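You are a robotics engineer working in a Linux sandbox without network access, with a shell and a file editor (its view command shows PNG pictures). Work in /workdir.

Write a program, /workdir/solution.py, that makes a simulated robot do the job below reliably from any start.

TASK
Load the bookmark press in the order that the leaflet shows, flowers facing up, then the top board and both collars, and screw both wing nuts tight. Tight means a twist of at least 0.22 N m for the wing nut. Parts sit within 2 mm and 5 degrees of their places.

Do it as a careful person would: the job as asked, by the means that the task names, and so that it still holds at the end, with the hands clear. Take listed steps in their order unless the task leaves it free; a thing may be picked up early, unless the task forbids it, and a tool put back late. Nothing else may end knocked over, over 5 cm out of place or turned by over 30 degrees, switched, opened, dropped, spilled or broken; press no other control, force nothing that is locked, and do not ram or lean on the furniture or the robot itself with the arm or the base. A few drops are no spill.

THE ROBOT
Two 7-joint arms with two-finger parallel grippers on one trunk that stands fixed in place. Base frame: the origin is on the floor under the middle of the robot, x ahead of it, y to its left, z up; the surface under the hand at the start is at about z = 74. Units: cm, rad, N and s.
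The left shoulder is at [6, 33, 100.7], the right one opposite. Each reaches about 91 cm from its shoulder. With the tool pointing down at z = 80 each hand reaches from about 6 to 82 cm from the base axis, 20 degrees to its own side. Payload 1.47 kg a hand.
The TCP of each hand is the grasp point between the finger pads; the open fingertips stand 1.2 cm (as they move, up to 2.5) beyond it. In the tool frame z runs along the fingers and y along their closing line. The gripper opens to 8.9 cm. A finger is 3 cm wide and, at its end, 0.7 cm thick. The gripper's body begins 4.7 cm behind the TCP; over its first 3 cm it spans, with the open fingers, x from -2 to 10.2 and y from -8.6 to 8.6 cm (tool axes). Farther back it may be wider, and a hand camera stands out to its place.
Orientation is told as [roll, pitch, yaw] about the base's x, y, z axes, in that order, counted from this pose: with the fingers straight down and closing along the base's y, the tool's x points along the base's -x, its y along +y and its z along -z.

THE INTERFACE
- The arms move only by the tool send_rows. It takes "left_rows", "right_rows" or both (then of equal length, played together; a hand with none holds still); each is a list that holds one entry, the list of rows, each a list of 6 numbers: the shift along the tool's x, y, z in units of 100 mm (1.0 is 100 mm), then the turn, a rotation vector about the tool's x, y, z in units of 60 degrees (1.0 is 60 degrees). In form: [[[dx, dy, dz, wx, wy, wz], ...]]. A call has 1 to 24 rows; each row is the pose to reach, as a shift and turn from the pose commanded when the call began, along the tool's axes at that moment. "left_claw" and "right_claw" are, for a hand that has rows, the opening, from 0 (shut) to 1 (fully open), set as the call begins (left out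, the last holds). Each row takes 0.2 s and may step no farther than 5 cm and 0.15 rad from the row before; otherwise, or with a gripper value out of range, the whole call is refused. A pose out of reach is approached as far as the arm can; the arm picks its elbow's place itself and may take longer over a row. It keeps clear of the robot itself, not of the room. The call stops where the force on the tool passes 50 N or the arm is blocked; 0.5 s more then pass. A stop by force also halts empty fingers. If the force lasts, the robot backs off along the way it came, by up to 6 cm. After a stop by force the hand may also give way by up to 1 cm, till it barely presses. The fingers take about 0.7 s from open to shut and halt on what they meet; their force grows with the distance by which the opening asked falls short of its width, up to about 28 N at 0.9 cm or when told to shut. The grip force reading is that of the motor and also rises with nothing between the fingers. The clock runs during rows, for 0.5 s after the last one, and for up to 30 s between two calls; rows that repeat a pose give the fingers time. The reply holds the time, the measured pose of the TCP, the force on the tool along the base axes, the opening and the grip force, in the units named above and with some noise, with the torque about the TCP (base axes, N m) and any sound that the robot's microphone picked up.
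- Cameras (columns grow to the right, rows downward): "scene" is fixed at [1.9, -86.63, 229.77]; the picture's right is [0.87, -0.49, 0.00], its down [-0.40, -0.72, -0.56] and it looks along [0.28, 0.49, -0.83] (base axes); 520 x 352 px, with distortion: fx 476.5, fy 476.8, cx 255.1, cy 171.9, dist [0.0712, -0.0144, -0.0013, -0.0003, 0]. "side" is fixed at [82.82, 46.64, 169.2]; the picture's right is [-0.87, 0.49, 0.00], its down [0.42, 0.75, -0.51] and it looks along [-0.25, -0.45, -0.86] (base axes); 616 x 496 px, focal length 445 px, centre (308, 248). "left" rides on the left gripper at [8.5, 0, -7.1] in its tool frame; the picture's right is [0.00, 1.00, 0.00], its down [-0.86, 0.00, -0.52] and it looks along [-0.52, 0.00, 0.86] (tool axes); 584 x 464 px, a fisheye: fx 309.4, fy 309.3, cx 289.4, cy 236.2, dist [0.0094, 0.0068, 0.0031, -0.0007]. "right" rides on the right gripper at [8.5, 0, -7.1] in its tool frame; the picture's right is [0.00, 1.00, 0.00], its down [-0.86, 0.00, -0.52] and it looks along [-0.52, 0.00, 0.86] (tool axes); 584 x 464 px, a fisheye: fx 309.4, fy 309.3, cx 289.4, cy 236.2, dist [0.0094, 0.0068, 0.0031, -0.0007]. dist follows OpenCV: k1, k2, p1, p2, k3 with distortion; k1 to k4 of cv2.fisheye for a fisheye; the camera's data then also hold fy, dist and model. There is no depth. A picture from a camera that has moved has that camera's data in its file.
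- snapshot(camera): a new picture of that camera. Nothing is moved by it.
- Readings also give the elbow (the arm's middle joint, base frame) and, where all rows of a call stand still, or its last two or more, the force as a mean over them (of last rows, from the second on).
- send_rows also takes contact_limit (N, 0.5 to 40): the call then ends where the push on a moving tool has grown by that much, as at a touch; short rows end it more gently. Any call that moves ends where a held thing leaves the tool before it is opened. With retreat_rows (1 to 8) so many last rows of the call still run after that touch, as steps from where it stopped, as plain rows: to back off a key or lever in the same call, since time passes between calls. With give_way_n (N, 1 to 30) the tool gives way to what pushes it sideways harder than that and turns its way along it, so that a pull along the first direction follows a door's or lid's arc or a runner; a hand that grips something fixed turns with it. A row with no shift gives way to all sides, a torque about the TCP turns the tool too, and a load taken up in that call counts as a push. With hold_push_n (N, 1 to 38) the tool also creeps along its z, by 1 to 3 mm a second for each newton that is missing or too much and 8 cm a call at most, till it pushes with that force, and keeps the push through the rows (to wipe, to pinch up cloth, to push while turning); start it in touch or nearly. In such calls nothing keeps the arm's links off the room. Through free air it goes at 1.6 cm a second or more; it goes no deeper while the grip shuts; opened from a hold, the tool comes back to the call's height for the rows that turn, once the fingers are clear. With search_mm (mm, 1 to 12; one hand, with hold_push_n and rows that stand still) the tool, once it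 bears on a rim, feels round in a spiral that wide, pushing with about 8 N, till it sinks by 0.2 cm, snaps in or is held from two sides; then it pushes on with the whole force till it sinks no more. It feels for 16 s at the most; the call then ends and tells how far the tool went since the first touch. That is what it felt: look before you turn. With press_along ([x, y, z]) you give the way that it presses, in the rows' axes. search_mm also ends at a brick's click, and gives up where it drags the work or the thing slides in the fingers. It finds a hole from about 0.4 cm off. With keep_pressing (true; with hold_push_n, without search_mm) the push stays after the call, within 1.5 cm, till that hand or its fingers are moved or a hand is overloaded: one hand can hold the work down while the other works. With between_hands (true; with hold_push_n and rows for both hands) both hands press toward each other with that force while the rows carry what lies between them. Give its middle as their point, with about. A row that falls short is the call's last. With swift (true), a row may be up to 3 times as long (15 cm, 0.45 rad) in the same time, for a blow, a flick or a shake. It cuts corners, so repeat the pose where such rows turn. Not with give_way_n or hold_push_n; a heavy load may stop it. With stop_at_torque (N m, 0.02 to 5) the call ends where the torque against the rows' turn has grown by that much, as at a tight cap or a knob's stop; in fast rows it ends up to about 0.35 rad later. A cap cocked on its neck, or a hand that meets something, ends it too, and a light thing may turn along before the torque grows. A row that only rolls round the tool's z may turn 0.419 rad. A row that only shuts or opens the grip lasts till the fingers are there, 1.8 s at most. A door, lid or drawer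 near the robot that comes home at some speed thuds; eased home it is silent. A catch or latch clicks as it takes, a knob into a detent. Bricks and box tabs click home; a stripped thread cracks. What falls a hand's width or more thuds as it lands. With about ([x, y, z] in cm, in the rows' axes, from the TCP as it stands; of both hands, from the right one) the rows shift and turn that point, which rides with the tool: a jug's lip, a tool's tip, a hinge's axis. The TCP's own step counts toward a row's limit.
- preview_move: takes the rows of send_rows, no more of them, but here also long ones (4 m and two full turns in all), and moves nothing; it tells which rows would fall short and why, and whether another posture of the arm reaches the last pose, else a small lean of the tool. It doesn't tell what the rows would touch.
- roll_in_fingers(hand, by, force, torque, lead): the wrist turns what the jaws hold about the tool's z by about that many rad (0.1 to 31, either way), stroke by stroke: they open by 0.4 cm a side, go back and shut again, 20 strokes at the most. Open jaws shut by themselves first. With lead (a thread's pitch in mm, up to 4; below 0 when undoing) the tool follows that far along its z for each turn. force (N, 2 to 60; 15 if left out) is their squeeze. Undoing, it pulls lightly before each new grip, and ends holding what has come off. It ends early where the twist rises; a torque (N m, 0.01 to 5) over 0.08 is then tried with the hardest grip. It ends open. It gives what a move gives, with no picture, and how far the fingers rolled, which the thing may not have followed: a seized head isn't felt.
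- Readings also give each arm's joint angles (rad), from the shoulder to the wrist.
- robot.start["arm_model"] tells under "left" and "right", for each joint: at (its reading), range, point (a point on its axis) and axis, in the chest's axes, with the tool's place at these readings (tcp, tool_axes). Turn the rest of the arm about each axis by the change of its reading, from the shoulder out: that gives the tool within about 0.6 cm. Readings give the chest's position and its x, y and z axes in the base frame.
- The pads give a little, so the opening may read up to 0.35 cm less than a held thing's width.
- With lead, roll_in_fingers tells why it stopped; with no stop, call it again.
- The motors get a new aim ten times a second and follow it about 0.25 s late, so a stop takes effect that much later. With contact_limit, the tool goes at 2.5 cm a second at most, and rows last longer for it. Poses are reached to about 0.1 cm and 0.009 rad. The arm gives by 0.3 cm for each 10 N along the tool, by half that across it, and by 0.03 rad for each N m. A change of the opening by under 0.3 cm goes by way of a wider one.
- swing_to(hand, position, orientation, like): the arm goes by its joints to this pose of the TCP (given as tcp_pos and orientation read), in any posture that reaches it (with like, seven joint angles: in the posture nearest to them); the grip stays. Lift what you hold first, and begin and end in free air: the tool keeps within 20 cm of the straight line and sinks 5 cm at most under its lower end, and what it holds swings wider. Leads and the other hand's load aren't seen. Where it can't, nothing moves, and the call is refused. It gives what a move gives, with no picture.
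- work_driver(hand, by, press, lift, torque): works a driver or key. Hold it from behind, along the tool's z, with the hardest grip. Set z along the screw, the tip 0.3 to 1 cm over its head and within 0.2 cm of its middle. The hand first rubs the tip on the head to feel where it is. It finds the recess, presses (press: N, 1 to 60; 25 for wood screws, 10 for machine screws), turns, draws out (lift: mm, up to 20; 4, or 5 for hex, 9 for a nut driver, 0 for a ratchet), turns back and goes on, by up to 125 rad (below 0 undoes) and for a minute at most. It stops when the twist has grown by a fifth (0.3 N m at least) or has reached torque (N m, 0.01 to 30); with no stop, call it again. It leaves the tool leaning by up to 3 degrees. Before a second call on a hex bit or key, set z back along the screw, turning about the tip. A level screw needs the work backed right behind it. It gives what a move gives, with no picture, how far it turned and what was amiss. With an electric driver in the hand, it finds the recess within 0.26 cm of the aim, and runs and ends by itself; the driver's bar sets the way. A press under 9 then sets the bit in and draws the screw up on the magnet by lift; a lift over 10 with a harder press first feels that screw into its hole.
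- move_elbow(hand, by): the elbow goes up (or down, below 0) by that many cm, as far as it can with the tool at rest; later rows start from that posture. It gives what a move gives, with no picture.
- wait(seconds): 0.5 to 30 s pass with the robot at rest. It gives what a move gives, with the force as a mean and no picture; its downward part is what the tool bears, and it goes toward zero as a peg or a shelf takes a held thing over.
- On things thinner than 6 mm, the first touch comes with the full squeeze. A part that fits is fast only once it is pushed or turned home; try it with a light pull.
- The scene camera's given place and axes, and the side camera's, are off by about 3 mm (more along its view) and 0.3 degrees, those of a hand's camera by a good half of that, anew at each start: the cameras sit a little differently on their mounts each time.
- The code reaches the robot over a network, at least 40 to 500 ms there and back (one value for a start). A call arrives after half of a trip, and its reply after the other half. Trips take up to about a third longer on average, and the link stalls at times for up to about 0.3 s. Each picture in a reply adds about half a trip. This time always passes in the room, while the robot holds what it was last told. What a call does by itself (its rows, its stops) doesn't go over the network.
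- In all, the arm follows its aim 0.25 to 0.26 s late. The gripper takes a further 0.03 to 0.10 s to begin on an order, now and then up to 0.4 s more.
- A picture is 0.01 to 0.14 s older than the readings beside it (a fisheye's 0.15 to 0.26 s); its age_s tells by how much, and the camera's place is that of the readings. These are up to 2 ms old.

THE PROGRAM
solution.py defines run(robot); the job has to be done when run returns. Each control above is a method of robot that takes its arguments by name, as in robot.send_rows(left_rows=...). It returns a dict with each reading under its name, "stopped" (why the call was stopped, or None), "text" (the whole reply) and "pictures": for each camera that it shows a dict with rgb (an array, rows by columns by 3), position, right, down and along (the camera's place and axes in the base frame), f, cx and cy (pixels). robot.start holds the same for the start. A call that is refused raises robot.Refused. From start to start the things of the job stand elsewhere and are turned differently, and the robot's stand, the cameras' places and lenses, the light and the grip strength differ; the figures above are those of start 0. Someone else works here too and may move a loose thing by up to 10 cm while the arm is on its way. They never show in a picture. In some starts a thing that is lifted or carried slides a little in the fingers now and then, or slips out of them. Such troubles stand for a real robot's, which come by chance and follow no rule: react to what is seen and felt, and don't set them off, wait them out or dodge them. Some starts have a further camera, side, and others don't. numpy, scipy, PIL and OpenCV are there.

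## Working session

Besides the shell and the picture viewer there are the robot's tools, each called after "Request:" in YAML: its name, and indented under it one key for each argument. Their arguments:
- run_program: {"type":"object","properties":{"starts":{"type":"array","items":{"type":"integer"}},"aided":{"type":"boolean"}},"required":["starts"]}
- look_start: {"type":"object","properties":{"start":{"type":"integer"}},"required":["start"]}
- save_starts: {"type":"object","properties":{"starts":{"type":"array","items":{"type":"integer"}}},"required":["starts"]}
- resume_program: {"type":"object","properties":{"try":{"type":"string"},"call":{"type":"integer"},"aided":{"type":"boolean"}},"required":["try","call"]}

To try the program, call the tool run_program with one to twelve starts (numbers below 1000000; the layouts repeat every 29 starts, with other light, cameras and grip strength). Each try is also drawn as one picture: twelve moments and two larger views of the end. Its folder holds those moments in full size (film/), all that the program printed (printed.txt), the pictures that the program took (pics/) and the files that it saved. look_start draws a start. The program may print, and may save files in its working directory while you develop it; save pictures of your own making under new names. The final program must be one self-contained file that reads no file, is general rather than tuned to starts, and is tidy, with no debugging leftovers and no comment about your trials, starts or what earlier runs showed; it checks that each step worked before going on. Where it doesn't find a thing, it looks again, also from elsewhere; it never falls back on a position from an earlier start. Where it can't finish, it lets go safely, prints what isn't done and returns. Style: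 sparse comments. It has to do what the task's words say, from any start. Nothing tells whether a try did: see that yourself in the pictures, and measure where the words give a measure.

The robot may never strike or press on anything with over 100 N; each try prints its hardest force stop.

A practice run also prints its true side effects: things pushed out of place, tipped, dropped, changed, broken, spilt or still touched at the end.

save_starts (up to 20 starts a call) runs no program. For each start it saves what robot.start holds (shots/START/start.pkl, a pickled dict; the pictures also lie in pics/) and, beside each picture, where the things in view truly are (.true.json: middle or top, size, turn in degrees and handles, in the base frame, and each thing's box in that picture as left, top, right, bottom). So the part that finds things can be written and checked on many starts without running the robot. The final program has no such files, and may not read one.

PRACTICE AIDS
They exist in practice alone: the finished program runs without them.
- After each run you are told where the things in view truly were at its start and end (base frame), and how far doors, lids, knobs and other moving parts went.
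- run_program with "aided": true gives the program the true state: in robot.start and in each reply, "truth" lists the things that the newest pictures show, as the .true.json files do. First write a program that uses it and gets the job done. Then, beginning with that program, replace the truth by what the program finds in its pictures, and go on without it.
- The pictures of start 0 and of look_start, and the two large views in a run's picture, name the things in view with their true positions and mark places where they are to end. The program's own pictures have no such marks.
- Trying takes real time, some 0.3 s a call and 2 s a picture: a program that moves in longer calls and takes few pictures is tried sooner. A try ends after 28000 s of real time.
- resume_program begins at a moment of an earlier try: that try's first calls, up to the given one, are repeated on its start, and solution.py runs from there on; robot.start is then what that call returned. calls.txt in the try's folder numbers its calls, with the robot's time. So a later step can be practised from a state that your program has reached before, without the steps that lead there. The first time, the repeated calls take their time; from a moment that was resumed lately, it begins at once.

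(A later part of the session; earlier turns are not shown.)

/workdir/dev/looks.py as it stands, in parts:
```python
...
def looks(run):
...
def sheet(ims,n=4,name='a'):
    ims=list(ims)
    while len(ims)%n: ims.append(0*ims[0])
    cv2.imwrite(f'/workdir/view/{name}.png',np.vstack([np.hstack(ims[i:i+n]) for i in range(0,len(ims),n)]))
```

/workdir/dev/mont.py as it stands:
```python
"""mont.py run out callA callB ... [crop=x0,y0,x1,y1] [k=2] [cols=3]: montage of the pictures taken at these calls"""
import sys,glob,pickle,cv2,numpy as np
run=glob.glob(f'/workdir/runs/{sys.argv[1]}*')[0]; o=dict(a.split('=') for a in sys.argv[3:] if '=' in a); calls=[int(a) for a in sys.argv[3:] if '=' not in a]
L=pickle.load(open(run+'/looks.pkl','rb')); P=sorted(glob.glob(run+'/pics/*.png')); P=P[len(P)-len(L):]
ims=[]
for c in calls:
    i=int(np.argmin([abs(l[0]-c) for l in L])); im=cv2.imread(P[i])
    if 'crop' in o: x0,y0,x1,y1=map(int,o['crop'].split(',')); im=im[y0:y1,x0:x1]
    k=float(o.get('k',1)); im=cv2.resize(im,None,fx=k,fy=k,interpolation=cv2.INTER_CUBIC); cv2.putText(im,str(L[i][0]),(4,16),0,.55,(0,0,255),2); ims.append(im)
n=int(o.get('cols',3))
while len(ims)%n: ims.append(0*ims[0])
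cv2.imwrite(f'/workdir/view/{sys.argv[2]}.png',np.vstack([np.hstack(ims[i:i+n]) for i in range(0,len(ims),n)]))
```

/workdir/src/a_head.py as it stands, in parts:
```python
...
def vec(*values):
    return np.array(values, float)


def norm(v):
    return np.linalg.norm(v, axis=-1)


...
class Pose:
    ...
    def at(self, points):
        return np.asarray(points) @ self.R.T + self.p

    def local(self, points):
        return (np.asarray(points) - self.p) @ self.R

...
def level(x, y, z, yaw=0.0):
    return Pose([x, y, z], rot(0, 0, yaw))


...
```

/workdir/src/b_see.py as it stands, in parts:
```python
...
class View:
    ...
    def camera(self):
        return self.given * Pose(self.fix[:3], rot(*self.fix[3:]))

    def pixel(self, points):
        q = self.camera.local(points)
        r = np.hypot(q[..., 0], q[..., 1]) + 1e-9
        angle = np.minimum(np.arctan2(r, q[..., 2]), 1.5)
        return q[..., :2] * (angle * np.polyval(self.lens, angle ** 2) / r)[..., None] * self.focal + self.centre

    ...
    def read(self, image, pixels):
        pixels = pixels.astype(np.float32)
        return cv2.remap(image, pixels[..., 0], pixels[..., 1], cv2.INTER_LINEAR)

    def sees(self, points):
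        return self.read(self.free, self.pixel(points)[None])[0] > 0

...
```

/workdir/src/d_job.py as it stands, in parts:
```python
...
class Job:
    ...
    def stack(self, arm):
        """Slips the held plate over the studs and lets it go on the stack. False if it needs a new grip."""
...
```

```bash
cd /workdir && for s in 325 326 330 332 341 347; do echo == $s; grep -B4 -A3 LOST runs/021_start$s/log.txt | cut -c1-230; done
```

```text
== 325
[167]  mv l 10 [82.42 42.86 79.78] err [-0.04  0.01  0.07] op 2.06 F [ 0.9  0.2 -1.2] Tz 0.03 sag 0.23 J7 -0.08  
[168]  mv l 8 [82.42 42.83 78.06] err [-0.04 -0.02  0.85] op 2.06 F [-0.6 -0.4  0. ] Tz 0.03 sag 0.17 J7 -0.08 {contact_limit:2} stopped in row 6 (left hand): the force on the tool changed by as much as was asked; the c
[169]  mv l 23 [79.8  43.79 78.09] err [ 0.21 -0.2   0.03] op 2.06 F [ 1.1 -0.6  3.6] Tz 0.00 sag 0.14 J7 -0.12 {hold_push_n:4 press_along:[-0.3425900387412726, -2.762800971989946e-07, 0.9394850000692812]} 
[170]  mv l 11 [79.48 43.98 82.65] err [-0.11 -0.01 -0.28] op 2.06 F [ 0.6 -0.5 -0.1] Tz 0.00 sag 0.14 J7 -0.12  
[170] LOST board [79.125 43.923 74.   ]
[171]  mv l 10 [74.85 43.36 95.91] err [-0.12  0.06 -0.09] op 8.90 F [ 0.2 -0.3  1. ] Tz -0.01 sag 0.15 J7 -0.06 {left_claw:1.000} 
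[173]  mv l 7 [ 75.53  41.72 100.01] err [-0.01 -0.01  0.01] op 8.90 F [ 0.  -0.2 -0.7] Tz -0.01 sag 0.17 J7 -0.03 {left_claw:1.000} 
[175]  mv l 7 [75.09 44.97 99.99] err [ 0.03  0.   -0.01] op 8.90 F [-0.1  0.2  0.1] Tz 0.02 sag 0.10 J7 -0.07 {left_claw:1.000} 
== 326
[160]  mv l 10 [83.78 32.44 80.13] err [-0.02 -0.01 -0.08] op 2.03 F [-0.6 -0.7  0.4] Tz 0.01 sag 0.00 J7 -0.12  
[161]  mv l 8 [83.81 32.44 78.78] err [ 0.01 -0.01  1.07] op 2.03 F [ 0.2 -0.5  0.8] Tz 0.02 sag 0.01 J7 -0.12 {contact_limit:2} stopped in row 6 (left hand): the force on the tool changed by as much as was asked; the c
[162]  mv l 23 [80.48 23.03 78.82] err [ 0.12 -0.08  0.05] op 2.03 F [ 1.7 -0.5  4.3] Tz -0.03 sag 0.09 J7 0.34 {hold_push_n:4 press_along:[-0.3432059337648247, -7.733991767989551e-07, 0.9392601806890445]} 
[163]  mv l 11 [80.32 23.07 83.45] err [-0.04 -0.04 -0.17] op 2.03 F [ 0.5 -0.4  0. ] Tz 0.00 sag 0.10 J7 0.33  
[163] LOST board [81.433 16.701 74.   ]
[164]  mv l 10 [73.17 18.39 95.89] err [-0.05 -0.09 -0.11] op 8.86 F [-0.7 -0.3  0.1] Tz -0.01 sag 0.00 J7 0.00 {left_claw:1.000} 
[166]  mv l 8 [ 73.24  15.13 100.03] err [ 0.06 -0.01  0.03] op 8.86 F [ 0.1 -0.5 -0.6] Tz 0.00 sag 0.00 J7 0.06 {left_claw:1.000} 
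[168]  mv l 8 [74.52 21.48 99.91] err [-0.04 -0.05 -0.09] op 8.86 F [0.1 1.3 0. ] Tz 0.03 sag 0.02 J7 -0.06 {left_claw:1.000} 
== 330
[171]  mv l 1 [72.23 21.88 82.63] err [-0.04 -0.04 -0.01] op 8.86 F [ 0.6  0.7 -0.2] Tz -0.01 sag 0.04 J7 -1.37 {left_claw:1.000} 
[173]  mv l 8 [67.32 21.78 86.61] err [ 0.07 -0.01 -0.02] op 8.86 F [ 0.6 -1.3  0.5] Tz -0.01 sag 0.04 J7 -1.35 {left_claw:1.000} 
[175]  mv l 8 [72.32 21.93 82.69] err [0.07 0.03 0.06] op 8.86 F [ 0.3 -0.6 -0.9] Tz -0.01 sag 0.04 J7 -1.37 {left_claw:1.000} 
[175] seen board [72.523 21.846 75.311] [ 0.252 -0.07   0.109] dyaw 0.002 tilt 0.045 {0:0.906 1:0.143 2:0.938 3:0.000 4:0.000 5:0.000}
[175] LOST board [72.271 21.916 75.202]
[176]  mv l 16 [72.16 21.94 95.96] err [-0.11  0.02 -0.04] op 8.86 F [-0.2 -0.5  0.1] Tz 0.00 sag 0.14 J7 -0.05 {left_claw:1.000} 
[178]  mv l 8 [68.22 20.95 99.95] err [ 0.03  0.01 -0.05] op 8.86 F [-0.1 -0.2  0.9] Tz 0.00 sag 0.10 J7 -0.02 {left_claw:1.000} 
[180]  mv l 7 [68.71 24.11 99.99] err [-0.02 -0.06 -0.01] op 8.86 F [ 0.3 -0.1  0.2] Tz 0.00 sag 0.09 J7 -0.08 {left_claw:1.000} 
== 332
[159]  mv l 10 [85.63 25.36 80.01] err [ 0.04  0.05 -0.  ] op 2.05 F [-0.1 -0.2  0.6] Tz -0.01 sag 0.19 J7 0.01  
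[160]  mv l 8 [85.61 25.35 78.51] err [0.02 0.04 1.  ] op 2.05 F [ 0.  -1.4  1.1] Tz 0.02 sag 0.19 J7 0.02 {contact_limit:2} stopped in row 7 (left hand): the force on the tool changed by as much as was asked; the c
[161]  mv l 23 [81.9  41.35 78.11] err [-0.04  0.06 -0.39] op 2.05 F [1.3 1.  3.5] Tz -0.05 sag 0.37 J7 -0.80 {hold_push_n:4 press_along:[-0.6059704721137398, 0.001041414791387455, 0.7954864564412671]} 
[162]  mv l 11 [81.78 41.29 82.94] err [-0.16  0.   -0.01] op 2.05 F [0.3 0.7 0. ] Tz 0.03 sag 0.35 J7 -0.76  
[162] LOST board [85.397 46.877 74.   ]
[163]  mv l 14 [77.11 45.4  95.88] err [-0.01 -0.03 -0.12] op 8.88 F [-1.2 -0.1 -0.1] Tz -0.02 sag 0.01 J7 0.01 {left_claw:1.000} 
[165]  mv l 8 [78.35 42.28 99.97] err [ 0.01 -0.04 -0.03] op 8.88 F [ 0.4  0.9 -0.6] Tz 0.00 sag 0.02 J7 0.07 {left_claw:1.000} 
[167]  mv l 8 [ 77.13  48.76 100.02] err [-0.08 -0.01  0.02] op 8.88 F [-0.6  0.  -0.3] Tz 0.00 sag 0.04 J7 -0.04 {left_claw:1.000} 
== 341
[191]  mv l 10 [89.15 38.85 79.7 ] err [ 0.   -0.01  0.07] op 1.95 F [-0.6 -0.4  0.6] Tz 0.02 sag 0.14 J7 0.22  
[192]  mv l 8 [89.23 38.85 78.1 ] err [ 0.08 -0.01  0.97] op 1.95 F [ 0.  -0.3  0.4] Tz 0.00 sag 0.12 J7 0.22 {contact_limit:2} stopped in row 7 (left hand): the force on the tool changed by as much as was asked; the c
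[193]  mv l 23 [81.59 48.4  78.11] err [ 0.18 -0.05  0.02] op 1.95 F [ 1.7 -0.2  2.9] Tz 0.02 sag 0.67 J7 -0.72 {hold_push_n:4 press_along:[-0.6049250989807909, 1.369685779791179e-07, 0.7962823774409815]} 
[194]  mv l 11 [81.42 48.35 82.76] err [ 0.01 -0.1  -0.22] op 1.95 F [0.  0.4 0.5] Tz 0.01 sag 0.63 J7 -0.70  
[194] LOST board [85.785 53.498 74.   ]
[195]  mv l 14 [77.59 51.38 95.92] err [-0.06 -0.03 -0.08] op 8.85 F [0.3 0.  0.1] Tz 0.00 sag 0.25 J7 0.10 {left_claw:1.000} 
[197]  mv l 8 [79.15 48.37 99.94] err [ 0.04 -0.03 -0.06] op 8.85 F [ 0.5  0.2 -0.8] Tz 0.01 sag 0.24 J7 0.13 {left_claw:1.000} 
[199]  mv l 8 [77.5  54.75 99.98] err [ 0.02  0.01 -0.02] op 8.85 F [-0.8  0.1 -0.6] Tz -0.03 sag 0.22 J7 0.03 {left_claw:1.000} 
== 347
[57] tip [-0.023  0.027 -0.001] 1.041 1.000
[58]  mv r 9 [61.39  3.21 81.75] err [ 0.05 -0.11  0.08] op 5.22 F [ 0.2 -0.2 -0.2] Tz 0.02 sag 0.26 J7 -1.20 {contact_limit:2.500} 
[59] held pink q 0.890 [-0.003 -0.075  1.877] rv [ 0.    -0.002 -0.   ] {0:1.000 2:1.000 3:1.000 4:1.000 5:0.750}
[60]  mv r 10 [61.32  3.24 79.86] err [-0.03 -0.04  1.47] op 0.00 F [ 0.3 -0.2 -0.4] Tz -0.01 sag 0.26 J7 -1.19 {contact_limit:4.000} stopped in row 7 (right hand): the held thing left the tool; the commanded pose is now the
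[61] LOST pink [61.258  3.218 78.014]
[62]  mv r 8 [61.18  3.34 85.87] err [-0.13  0.03  0.07] op 8.86 F [-0.4  0.8  0.6] Tz 0.02 sag 0.25 J7 -1.20 {right_claw:1.000} 
[63] lid pink [-0.072  0.166 -0.002] 0.000 {0:1.000 1:0.929 2:1.000 3:1.000 4:0.833 5:0.833} pink
[63] tip [-0.015 -0.017 -0.001] 0.531 1.000
--
[86]  mv l 4 [55.83 30.33 77.08] err [-0.02 -0.05 -0.  ] op 5.20 F [0.4 0.1 0.4] Tz 0.02 sag 0.14 J7 -1.42 {left_claw:0.000} 
[87]  mv l 9 [55.87 30.34 79.63] err [ 0.02 -0.04  0.05] op 5.20 F [-0.5  0.3  0.3] Tz 0.00 sag 0.15 J7 -1.42  
[88] held white q 1.000 [-0.083  0.053  1.881] rv [-0.    -0.002 -0.001] {0:1.000 2:1.000 4:1.000 5:1.000}
[89]  mv l 18 [61.27  3.28 84.59] err [-0.13  0.05  0.51] op 0.00 F [-0.1 -0.9 -0.3] Tz 0.02 sag 0.14 J7 -0.84  stopped in row 15 (left hand): the held thing left the tool; the commanded pose is now the
[90] LOST white [61.191  3.358 82.688]
[91]  mv l 7 [61.22  3.26 85.83] err [-0.11 -0.02  0.03] op 8.91 F [-0.3  0.1  0.8] Tz -0.01 sag 0.16 J7 -0.84 {left_claw:1.000} 
[92] lid white [-0.044  0.013 -0.004] 0.004 {0:1.000 1:1.000 2:0.781 3:0.857 4:1.000 5:0.917} white
[92] tip [-0.061  0.029 -0.001] 0.648 1.000
--
[224]  mv l 4 [47.81 -0.39 76.65] err [-0.05 -0.03 -0.05] op 1.48 F [-0.3  0.4  0.4] Tz -0.01 sag 0.17 J7 -1.55 {left_claw:0.000} 
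[225] small nut [-0.068  0.     2.648] [-0.086  0.058  2.648] {0:1.000 1:1.000 2:1.000 3:1.000} True
[226]  mv l 9 [47.87 -0.43 79.22] err [ 0.02 -0.07  0.02] op 1.48 F [-0.3  0.3 -0.5] Tz -0.01 sag 0.16 J7 -1.54  
[227]  mv l 19 [49.58  6.3  81.95] err [-1.9  -8.14 -3.45] op 0.00 F [ 0.2 -0.1 -0.4] Tz 0.02 sag 0.21 J7 -0.95  stopped in row 8 (left hand): the held thing left the tool; the commanded pose is now the 
[228] LOST nut [49.393  6.259 79.283]
[229]  mv l 12 [49.3   6.21 95.96] err [-0.09 -0.05 -0.04] op 8.89 F [ 0.1  1.1 -0.7] Tz 0.01 sag 0.11 J7 -0.08 {left_claw:1.000} 
[230] searched nut [(array([ 77.977, -14.641,  74.   ]), np.float64(3.7040702123924932e-06), np.float32(2.3172326)), (array([48.372,  1.42 , 74.   ]), np.float64(6.440690931247915e-05), np.float32(0.98122036))]
[230] fetch nut [48.372  1.42  74.   ] left True cost 0.000 skew 0.000 [-0.    -0.     2.727]
```

```bash
cd /workdir && python dev/mont.py 021_start320 m1 419 421 423 427 386 388 k=1 cols=3; python dev/mont.py 021_start320 m2 419 427 crop=150,100,450,400 k=3 cols=2; sed -n 150,215p runs/021_start330/log.txt | cut -c1-200 | grep -v " mv "; grep -n "WORLD\|world" -A16 runs/021_start330/log.txt | cut -c1-200 | head -30; sed -n 1,32p runs/021_start330/log.txt | grep -v " mv " | cut -c1-200
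```

```text
[125] held blue q 1.000 [ 0.033 -0.049  1.87 ] rv [-0.    -0.005  0.001] {0:1.000 1:1.000 2:1.000 4:1.000 5:1.000}
[127] held blue q 1.000 [ 0.142 -0.058  1.877] rv [-0.001 -0.004  0.002] {0:1.000 1:1.000 2:1.000 4:1.000 5:1.000}
[127] tip [ 0.001  0.034 -0.001] 1.228 0.950
[129] held blue q 0.927 [ 0.148 -0.052  1.855] rv [-0.001 -0.004  0.002] {0:1.000 1:1.000 2:1.000 4:0.833 5:1.000}
[133] lid blue [-0.001 -0.002 -0.015] -0.002 {0:1.000 1:1.000 2:1.000 3:1.000 4:0.750 5:0.917} blue
[133] tip [-0.026 -0.006 -0.001] 0.557 0.950
[133] studs [[ 0.026  0.014 -0.001] [ 0.026  0.043 -0.   ]] {0:1.000 1:1.000}
[133] DONE blue
[133] fetch felt [72.302 21.913 75.209] left True cost 0.000 skew 0.000 [-0.    -0.     1.885]
[135] elbow 0.246 [-0.004 -0.006  0.105] time_s: 336.2left_tcp_pos: [27.0, 45.99, 102.12]left_orientation: [0.0, 0.0, -2.594]left_ft_force: [-1.0, -0.6, 0.3]left_wrist_torque: [0.0, 0.0, 0.01]left_ope
[137] seen felt [72.24  21.921 75.185] [-0.061  0.007 -0.023] dyaw -0.001 tilt 0.000 {0:1.000 1:1.000 2:0.938 3:1.000 4:1.000 5:1.000}
[143] held felt q 1.000 [ 0.014 -0.023  1.874] rv [-0.    -0.004 -0.001] {0:1.000 1:1.000 2:1.000 4:1.000}
[145] held felt q 0.890 [ 0.106 -0.045  1.864] rv [-0.    -0.005 -0.002] {0:1.000 1:1.000 2:1.000 4:0.750 5:1.000}
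[145] tip [ 0.033 -0.027 -0.001] 1.032 1.000
[147] held felt q 0.853 [ 0.099 -0.03   1.901] rv [-0.    -0.004 -0.002] {0:1.000 1:1.000 2:1.000 4:0.667 5:1.000}
[151] lid felt [-0.019 -0.036 -0.02 ] -0.000 {0:0.969 1:1.000 2:1.000 3:0.786 4:0.833 5:0.500} felt
[151] tip [-0.023 -0.001 -0.   ] 0.742 1.000
[151] studs [[ 0.022  0.008 -0.001] [ 0.022 -0.003 -0.   ]] {0:1.000 1:1.000}
[151] DONE felt
[151] fetch board [82.134 30.159 75.12 ] left False cost 2.100 skew 0.000 [0.03  0.444 2.015]
[156] seen board [82.115 30.197 75.179] [-0.019  0.038  0.059] dyaw -0.002 tilt 0.107 {0:1.000 1:0.929 2:1.000 3:1.000 4:0.667 5:1.000}
[162] held board q 0.584 [-0.211  0.07   2.073] rv [ 0.    -0.066  0.003] {0:0.368 2:1.000 3:0.357 5:1.000}
[162] restage [72.271 21.916 75.202]
[164] held board q 0.623 [1.711 0.022 2.434] rv [ 0.001 -0.102 -0.008] {0:0.952 2:0.955 5:0.333}
[169] fetch board [72.271 21.916 75.202] left True cost 0.000 skew 0.000 [-0.    -0.     2.435]
[175] seen board [72.523 21.846 75.311] [ 0.252 -0.07   0.109] dyaw 0.002 tilt 0.045 {0:0.906 1:0.143 2:0.938 3:0.000 4:0.000 5:0.000}
[175] LOST board [72.271 21.916 75.202]
[181] searched board [(array([72.582, 20.003, 75.327]), np.float64(0.03515942385884778), np.float64(0.9982638888888888))]
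[181] fetch board [72.582 20.003 75.327] left True cost 0.000 skew 0.000 [-0.    -0.     2.435]
[31]  thing white [64.073 21.748 75.211] yaw 91 tilt 0.1 8.889
[31]  thing board [82.134 30.159 75.12 ] yaw 86 tilt 6.0 1.843
[31]  thing felt [72.302 21.913 75.209] yaw 91 tilt 0.1 3.978
[31]  thing blue [ 50.637 -41.478  75.208] yaw 105 tilt 0.1 4.967
[31]  thing pink [ 58.569 -39.403  75.203] yaw 105 tilt 0.1 6.000
[31]  thing card [ 66.521 -37.334  75.207] yaw 105 tilt 0.0 4.984
[31]  thing felt [ 74.449 -35.253  75.29 ] yaw 105 tilt 2.5 2.938
[31]  thing card [55.871 21.585 75.189] yaw 91 tilt 0.1 5.854
[31]  thing collar [ 64.084 -12.75   74.   ] yaw 0 tilt 0.0 4.421
[31]  thing collar [53.244  7.863 74.   ] yaw 0 tilt 0.0 5.503
[31]  thing nut [75.252 -5.751 74.   ] yaw 17 tilt 0.0 3.257
[31]  thing nut [62.701 -7.363 74.   ] yaw 121 tilt 0.0 4.586
[31]  thing rest [ 62.537 -38.369  74.   ] yaw 105 tilt 0.1 8.000
[31]  thing rest [68.173 21.831 74.   ] yaw 91 tilt 0.1 6.729
[31]  thing base [ 48.405 -18.874  73.994] yaw 172 tilt 0.0 3.888
[31] leaflet [84.5 -9.  74. ] fix [array([ 0.159, -0.083, -0.11 , -0.004, -0.002, -0.   ]), array([-0.225, -0.183, -0.162, -0.001, -0.003,  0.001])]
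[31] fetch felt [ 74.449 -35.253  75.29 ] right True cost 0.000 skew 0.000 [-0.    -0.     1.885]
```

View /workdir/view/m1.png

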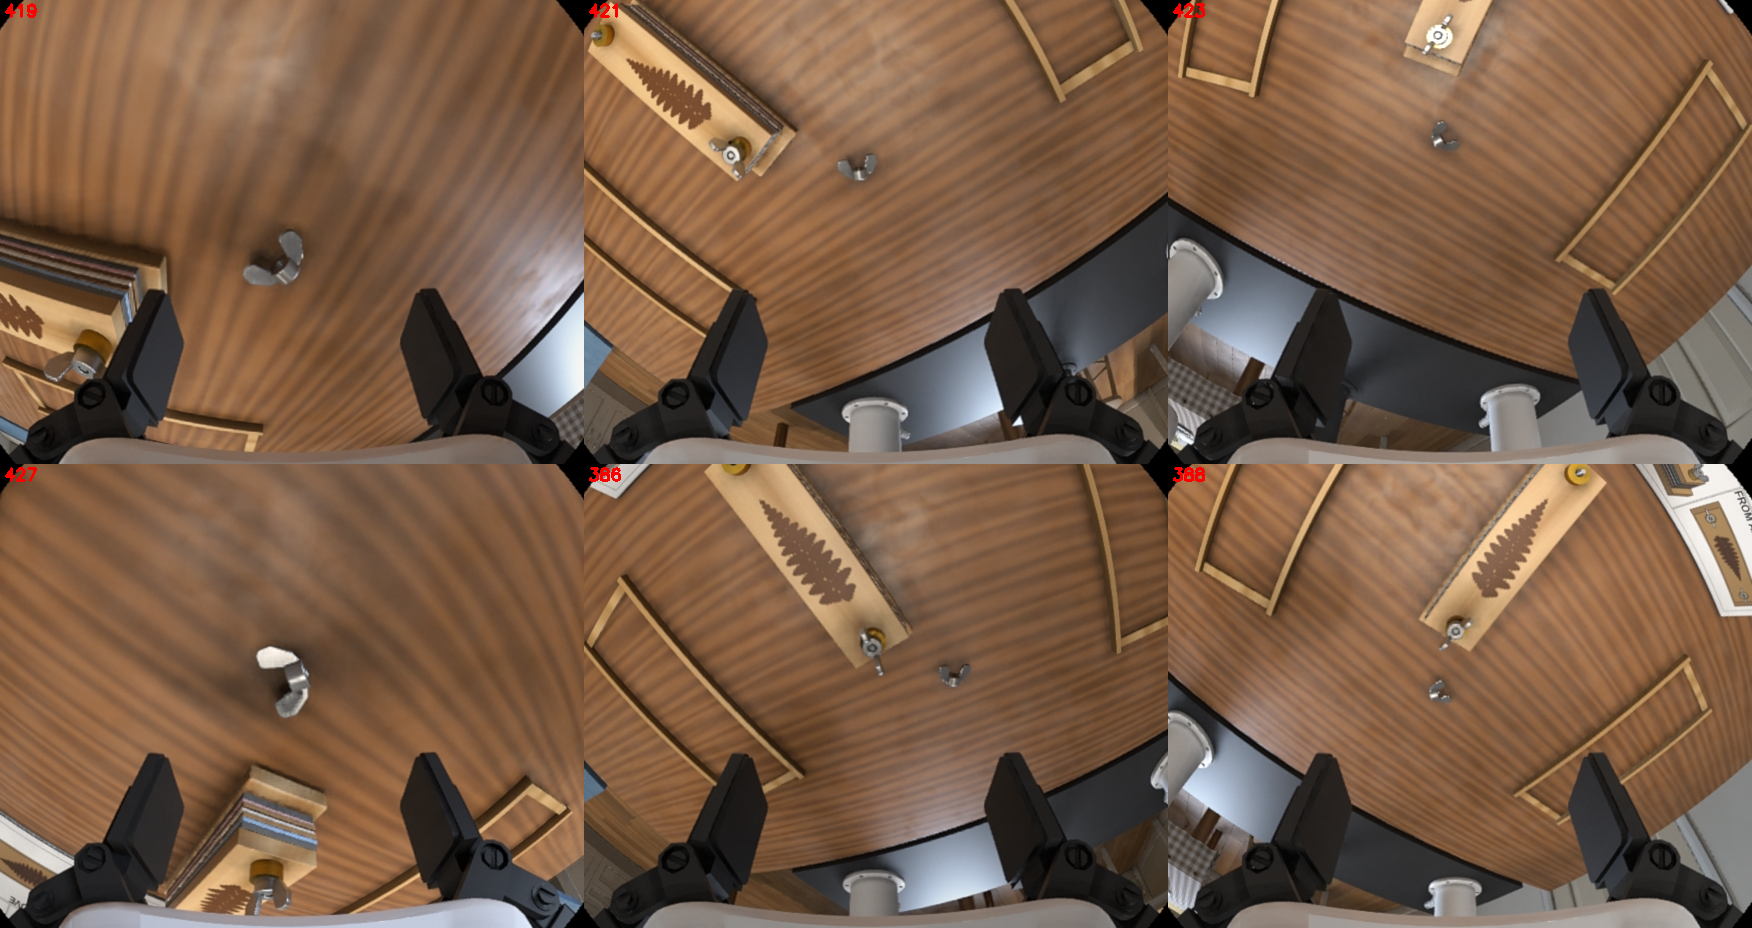

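View /workdir/view/m2.png

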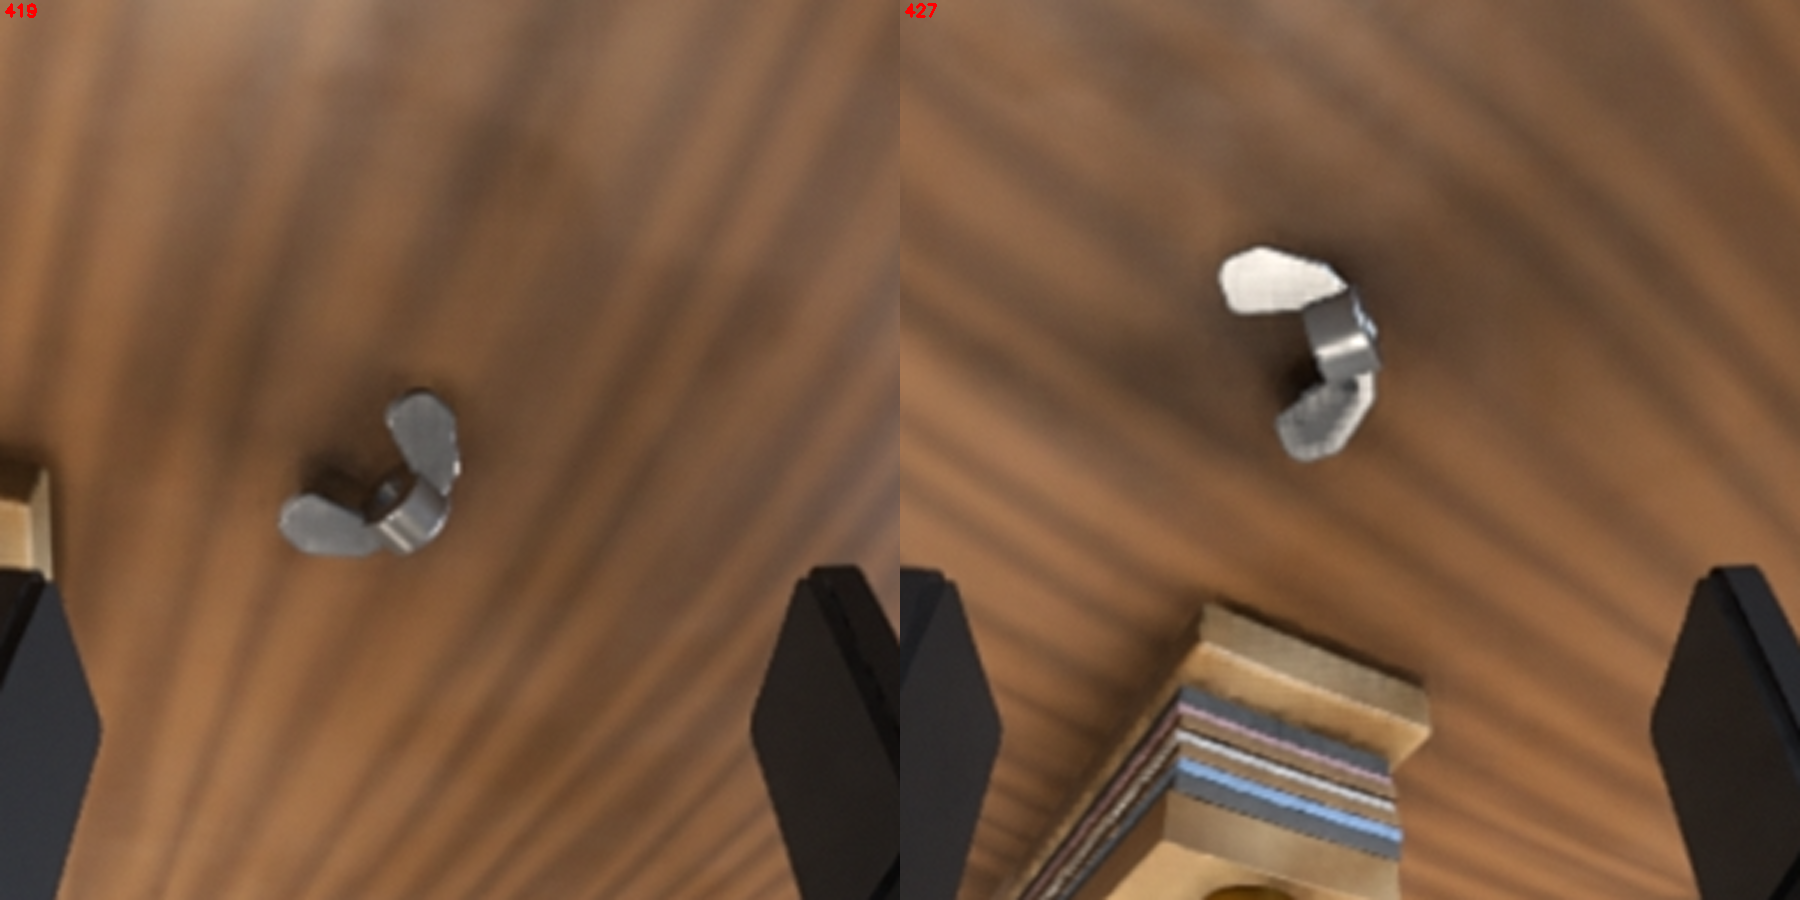

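```bash
cd /workdir && cat dev/looks.py dev/x_drop.py; cat dev/build.py; ls dev; sed -n 1,80p dev/dbg.py 2>/dev/null
```

```text
import sys; sys.path.insert(0,'/workdir/dev')
from data import *
import json,os
def looks(run):
    run=glob.glob(f'/workdir/runs/{run}*')[0]
    L=pickle.load(open(run+'/looks.pkl','rb')); P=sorted(glob.glob(run+'/pics/*.png')); P=P[len(P)-len(L):]
    final={l[1]:l[5] for l in L}
    def get(c,fix=None):
        i=int(np.argmin([abs(l[0]-c) for l in L])); l=L[i]; j=json.load(open(P[i][:-4]+'.json'))
        j['rgb']=cv2.imread(P[i])[...,::-1]
        v=View(j,final[l[1]].copy() if fix is None else fix,Pose(l[2],l[3]),l[4]); v.call=l[0]; v.opening=l[4]; return v
    get.calls=[l[0] for l in L]; get.dir=run
    return get
def crop(v,ths,centre,half=45,k=5,load=0):
    im=draw(v,ths,k,load); c=((v.pixel(centre)+.5)*k).astype(int); h=half*k
    im=cv2.copyMakeBorder(im,h,h,h,h,cv2.BORDER_CONSTANT); c=np.clip(c,0,[im.shape[1]-2*h,im.shape[0]-2*h]); im=im[c[1]:c[1]+2*h,c[0]:c[0]+2*h].copy()
    cv2.putText(im,str(getattr(v,'call','')),(4,16),0,.55,(0,0,255),2); return im
def sheet(ims,n=4,name='a'):
    ims=list(ims)
    while len(ims)%n: ims.append(0*ims[0])
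    cv2.imwrite(f'/workdir/view/{name}.png',np.vstack([np.hstack(ims[i:i+n]) for i in range(0,len(ims),n)]))
_RNG = {}
def _start_no():
    import re
    m = re.search(r'start(\d+)', os.getcwd())
    return int(m.group(1)) if m else 1
_fetch = Job.fetch
def fetch(self, kind):
    arm = _fetch(self, kind); key = (len(self.layers), str(self.on_stud)); n = _start_no()
    rng = _RNG.setdefault('rng', np.random.default_rng(n))
    if n % 2 == 0 and key not in _RNG:
        _RNG[key] = 1
        if rng.random() < (0.8 if arm.held.small else 0.2):
            if arm.held.small:
                goal = self.on_tip(arm, self.free_stud(arm), 0.0, vec(7.5, 0, 4.1))
            else:
                goal = self.seat_for(arm, kind, arm.held.pose).raised_to(TIP_Z + 0.9) * arm.held.pose.inv()
            way = [arm.aim]
            for c in self.route(arm, goal): way += arm.steps(way[-1], c, 3.5)
            k = max(2, int(rng.uniform(.3, 1) * len(way) + 1))
            arm.play(way[1:k]); debug('INJECT', kind, (arm.pose * arm.held.pose).p, 'base', self.base.pose.local((arm.pose * arm.held.pose).p))
            held, arm.held = arm.held, None
            arm.play((way[k:] + way[-1:] * 3)[:3], opening=8.8); arm.set_jaws(0); arm.held = held
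    return arm
Job.fetch = fetch
import sys,glob,re
src=''.join(open(f).read() for f in sorted(glob.glob('/workdir/src/*.py')))
if 'final' in sys.argv:
    src=''.join(l for l in src.splitlines(True) if '#DBG' not in l).replace('debug_start(Job(robot))','Job(robot)')
    assert 'debug' not in src
else:
    src+=open('/workdir/dev/debug.py').read()
    for f in sys.argv[1:]: src+='\n'+open(f).read()
open('/workdir/solution.py','w').write(src); compile(src,'s','exec'); print(src.count('\n'),'lines')
ba0.py
build.py
cam.py
collect.py
common.py
data.py
debug.py
ed.py
kin.py
looks.py
mini.py
mont.py
plan.py
tl.sh
x_dead.py
x_drop.py
x_flip.py
x_lean.py
x_nut1.py
x_tight.py
yaw.py
```

```bash
cd /workdir && cat dev/data.py dev/debug.py; cat > /tmp/r1.py <<'E'
import sys; sys.path.insert(0,'/workdir/dev')
from looks import *
g=looks('021_start320'); c0=vec(44.7,4.9,74.735)
out=[]
for c in g.calls:
    if c<385: continue
    v=g(c); d=v.camera.p-c0
    if not v.sees(c0[None])[0]: continue
    out.append((np.arctan2(norm(d[:2]),d[2]),d[2],c))
out.sort(); print([(round(a,2),round(b),c) for a,b,c in out[:40]])
ims=[]
for a,h,c in [o for o in out if o[1]<19][:8]:
    v=g(c); P=level(*c0,np.radians(59)); x,y=np.meshgrid(np.arange(-2.5,2.5,.0125),np.arange(2.5,-2.5,-.0125))
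    im=v.read(v.rgb,v.pixel(P.at(np.stack([x,y,0*x],-1)))).clip(0,255).astype(np.uint8)[...,::-1].copy()
    for k in range(0,400,40): im[k,::4]=(0,255,0); im[::4,k]=(0,255,0)
    cv2.putText(im,f'{c} {a:.2f} {P.local(v.camera.p).round()}',(4,16),0,.5,(0,0,255),2); ims.append(im)
sheet(ims,4,'a')
E
python /tmp/r1.py
```

```text
import sys,pickle,numpy as np,cv2,glob,importlib.util,types
sys.path.insert(0,'/workdir/dev')
S=types.ModuleType('S'); exec(compile(''.join(open(f).read() for f in sorted(glob.glob('/workdir/src/*.py'))),'src','exec'),S.__dict__)
globals().update({k:v for k,v in S.__dict__.items() if not k.startswith('__')})
np.set_printoptions(precision=2,suppress=True,linewidth=170)
NAMES={'press base':'base','felt pad':'felt','pink blotter':'pink','white blotter':'white','blue blotter':'blue','corrugated card':'card','top board':'board','brass collar':'collar','wing nut':'nut'}
def tool(r,h): return Pose(r[h+'_tcp_pos'],Rotation.from_euler('xyz',r[h+'_orientation']).as_matrix()@np.diag([-1.,1,-1]))
def things(tr):
    out=[]
    for t in tr:
        if t['name'] in NAMES:
            k=NAMES[t['name']]; z=t['foot_top_z'][0]
            if k=='board': z=t['centre'][2]-.6
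            th=Thing(k,level(*t['centre'][:2],z,np.radians(t['yaw']))); th.t=t; out.append(th)
    return out
def load(s,run='006'):
    D=pickle.load(open(glob.glob(f'/workdir/runs/{run}_start{s}/D.pkl')[0],'rb')); fix={'left':np.zeros(6),'right':np.zeros(6)}; V=[]
    for d in D:
        v=View(d['pic'],fix[d['h']],tool(d['r'],d['h']),d['r'][d['h']+'_opening']); v.tag=d['tag']; v.h=d['h']; v.truth=things(d['truth']); V.append(v)
    return V,fix
def draw(v,ths,k=2,load=0):
    im=cv2.resize(v.rgb[...,::-1].astype(np.uint8),None,fx=k,fy=k,interpolation=cv2.INTER_CUBIC)
    cs,_=cv2.findContours(cv2.resize(v.free,None,fx=k,fy=k,interpolation=cv2.INTER_NEAREST),cv2.RETR_LIST,cv2.CHAIN_APPROX_SIMPLE); cv2.drawContours(im,cs,-1,(255,128,0),1)
    for t in ths:
        P,e,_,_=match_edges(v,t,3)
        for u,x in zip(v.pixel(P),e): cv2.circle(im,tuple(int(a) for a in ((u+.5)*k-.5)*8),8,(0,255,0) if abs(x)<1.1 else (0,0,255),-1,cv2.LINE_AA,3)
    return im
def loadcal(s):
    V,fix=load(s); f,T=pickle.load(open(f'/tmp/cal{s}.pkl','rb'))
    for h in fix: fix[h][:]=f[h]
    return V,[Thing(k,Pose(p,R)) for k,p,R in T]
S.debug=lambda *a:None


import pickle, os, traceback
np.set_printoptions(precision=3, suppress=True, linewidth=200)
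_D = dict(calls=0, looks=[], f=None, job=None)
def debug(*a):
    if _D['f'] is None: _D['f'] = open('log.txt', 'w')
    def s(x):
        if isinstance(x, (float, np.floating)): return '%.3f' % x
        if isinstance(x, dict): return '{' + ' '.join('%s:%s' % (k, s(v)) for k, v in x.items()) + '}'
        return str(x).replace('\n', '')
    print('[%d]' % _D['calls'], *map(s, a), file=_D['f'], flush=True)
def debug_move(arm, poses, o):
    r = arm.reply
    debug(' mv', arm.side[0], len(poses), arm.pose.p.round(2), 'err', (arm.pose.p - poses[-1].p).round(2), 'op %.2f' % arm.opening, 'F', arm.reading('ft_force'), 'Tz %.2f' % arm.reading('wrist_torque')[2], 'sag %.2f' % arm.elbow_sag, 'J7 %.2f' % arm.reading('joint angles')[6], {k: v for k, v in o.items()} or '', (r['stopped'] or '')[:90])
def debug_look(arm):
    _D['looks'].append((_D['calls'], arm.side, arm.pose.p, arm.pose.R, arm.opening, arm.fix.copy()))
    pickle.dump(_D['looks'], open('looks.pkl', 'wb'))
def debug_draw(v, t, name, load=0):
    P, e, _, _ = match_edges(v, t, 3); k = 2
    im = cv2.resize(v.rgb[..., ::-1].astype(np.uint8), None, fx=k, fy=k, interpolation=cv2.INTER_CUBIC)
    for u, x in zip(v.pixel(P), e): cv2.circle(im, tuple(int(a) for a in ((u + .5) * k - .5) * 8), 8, (0, 255, 0) if abs(x) < 1.1 else (0, 0, 255), -1, cv2.LINE_AA, 3)
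    cv2.imwrite('d%03d_%s.jpg' % (_D['calls'], name), im)
def debug_held(arm, view, best):
    h = arm.held.pose
    debug('held', arm.held.kind, 'q', best[0], h.p, 'rv', rotvec(h.R @ rot(np.pi, 0, 0) @ rot(0, 0, np.pi * (h.R[0, 0] < 0))), best[1] and support(view, best[1]))
    if best[1] and best[0] < .75: debug_draw(view, best[1], 'held')
def debug_seen(view, thing, seen):
    debug('seen', thing.kind, *((seen.pose.p, seen.pose.p - thing.pose.p, 'dyaw', wrap(seen.pose.yaw - thing.pose.yaw, np.pi), 'tilt', seen.pose.tilt, support(view, seen)) if seen else ('NOT',)))
    if not seen: debug_draw(view, thing, 'unseen')
def debug_world(job):
    for t in job.loose + job.rests + [job.base]: debug(' thing', t.kind, t.pose.p, 'yaw %.0f tilt %.1f' % (np.degrees(t.pose.yaw), np.degrees(t.pose.tilt)), t.score)
    debug('leaflet', job.leaflet and job.leaflet.p, 'fix', [a.fix for a in job.arms])
def debug_lid(job, view):
    lid = refine([view], job.lid(), FLAT, (12, 9, 7, 5, 4, 3, 2, 2)); debug('  lidyaw', np.degrees(lid.pose.yaw), lid.pose.p, support(view, lid))
class _Count:
    def __init__(s, r): s._r = r
    def __getattr__(s, k):
        a = getattr(s._r, k)
        if k in ('start', 'Refused'): return a
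        def f(*p, **kw):
            r = a(*p, **kw); _D['calls'] += 1
            t = r.get('text', '')
            for l in t.split('\n'):
                if any(w in l for w in ('sound', 'heard', 'thud', 'click', 'crack', 'short')): debug('TEXT', l[:250])
            return r
        return f
def debug_start(job):
    job.robot = _Count(job.robot)
    for a in job.arms: a.robot = job.robot
    return job
[(np.float64(0.22), 32, 465), (np.float64(0.23), 32, 537), (np.float64(0.23), 32, 782), (np.float64(0.23), 32, 606), (np.float64(0.23), 32, 643), (np.float64(0.23), 32, 747), (np.float64(0.23), 32, 895), (np.float64(0.23), 32, 859), (np.float64(0.23), 32, 433), (np.float64(0.23), 32, 570), (np.float64(0.23), 32, 677), (np.float64(0.23), 32, 423), (np.float64(0.23), 32, 818), (np.float64(0.23), 32, 499), (np.float64(0.23), 32, 713), (np.float64(0.25), 19, 777), (np.float64(0.26), 32, 390), (np.float64(0.28), 37, 616), (np.float64(0.28), 37, 545), (np.float64(0.28), 37, 509), (np.float64(0.29), 37, 651), (np.float64(0.29), 37, 580), (np.float64(0.29), 37, 475), (np.float64(0.29), 37, 687), (np.float64(0.29), 37, 826), (np.float64(0.29), 37, 723), (np.float64(0.29), 37, 398), (np.float64(0.29), 37, 869), (np.float64(0.29), 37, 792), (np.float64(0.29), 37, 757), (np.float64(0.29), 37, 441), (np.float64(0.29), 37, 903), (np.float64(0.29), 32, 535), (np.float64(0.29), 32, 893), (np.float64(0.29), 32, 641), (np.float64(0.29), 32, 816), (np.float64(0.3), 32, 431), (np.float64(0.3), 28, 639), (np.float64(0.3), 28, 533), (np.float64(0.3), 28, 814)]
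```

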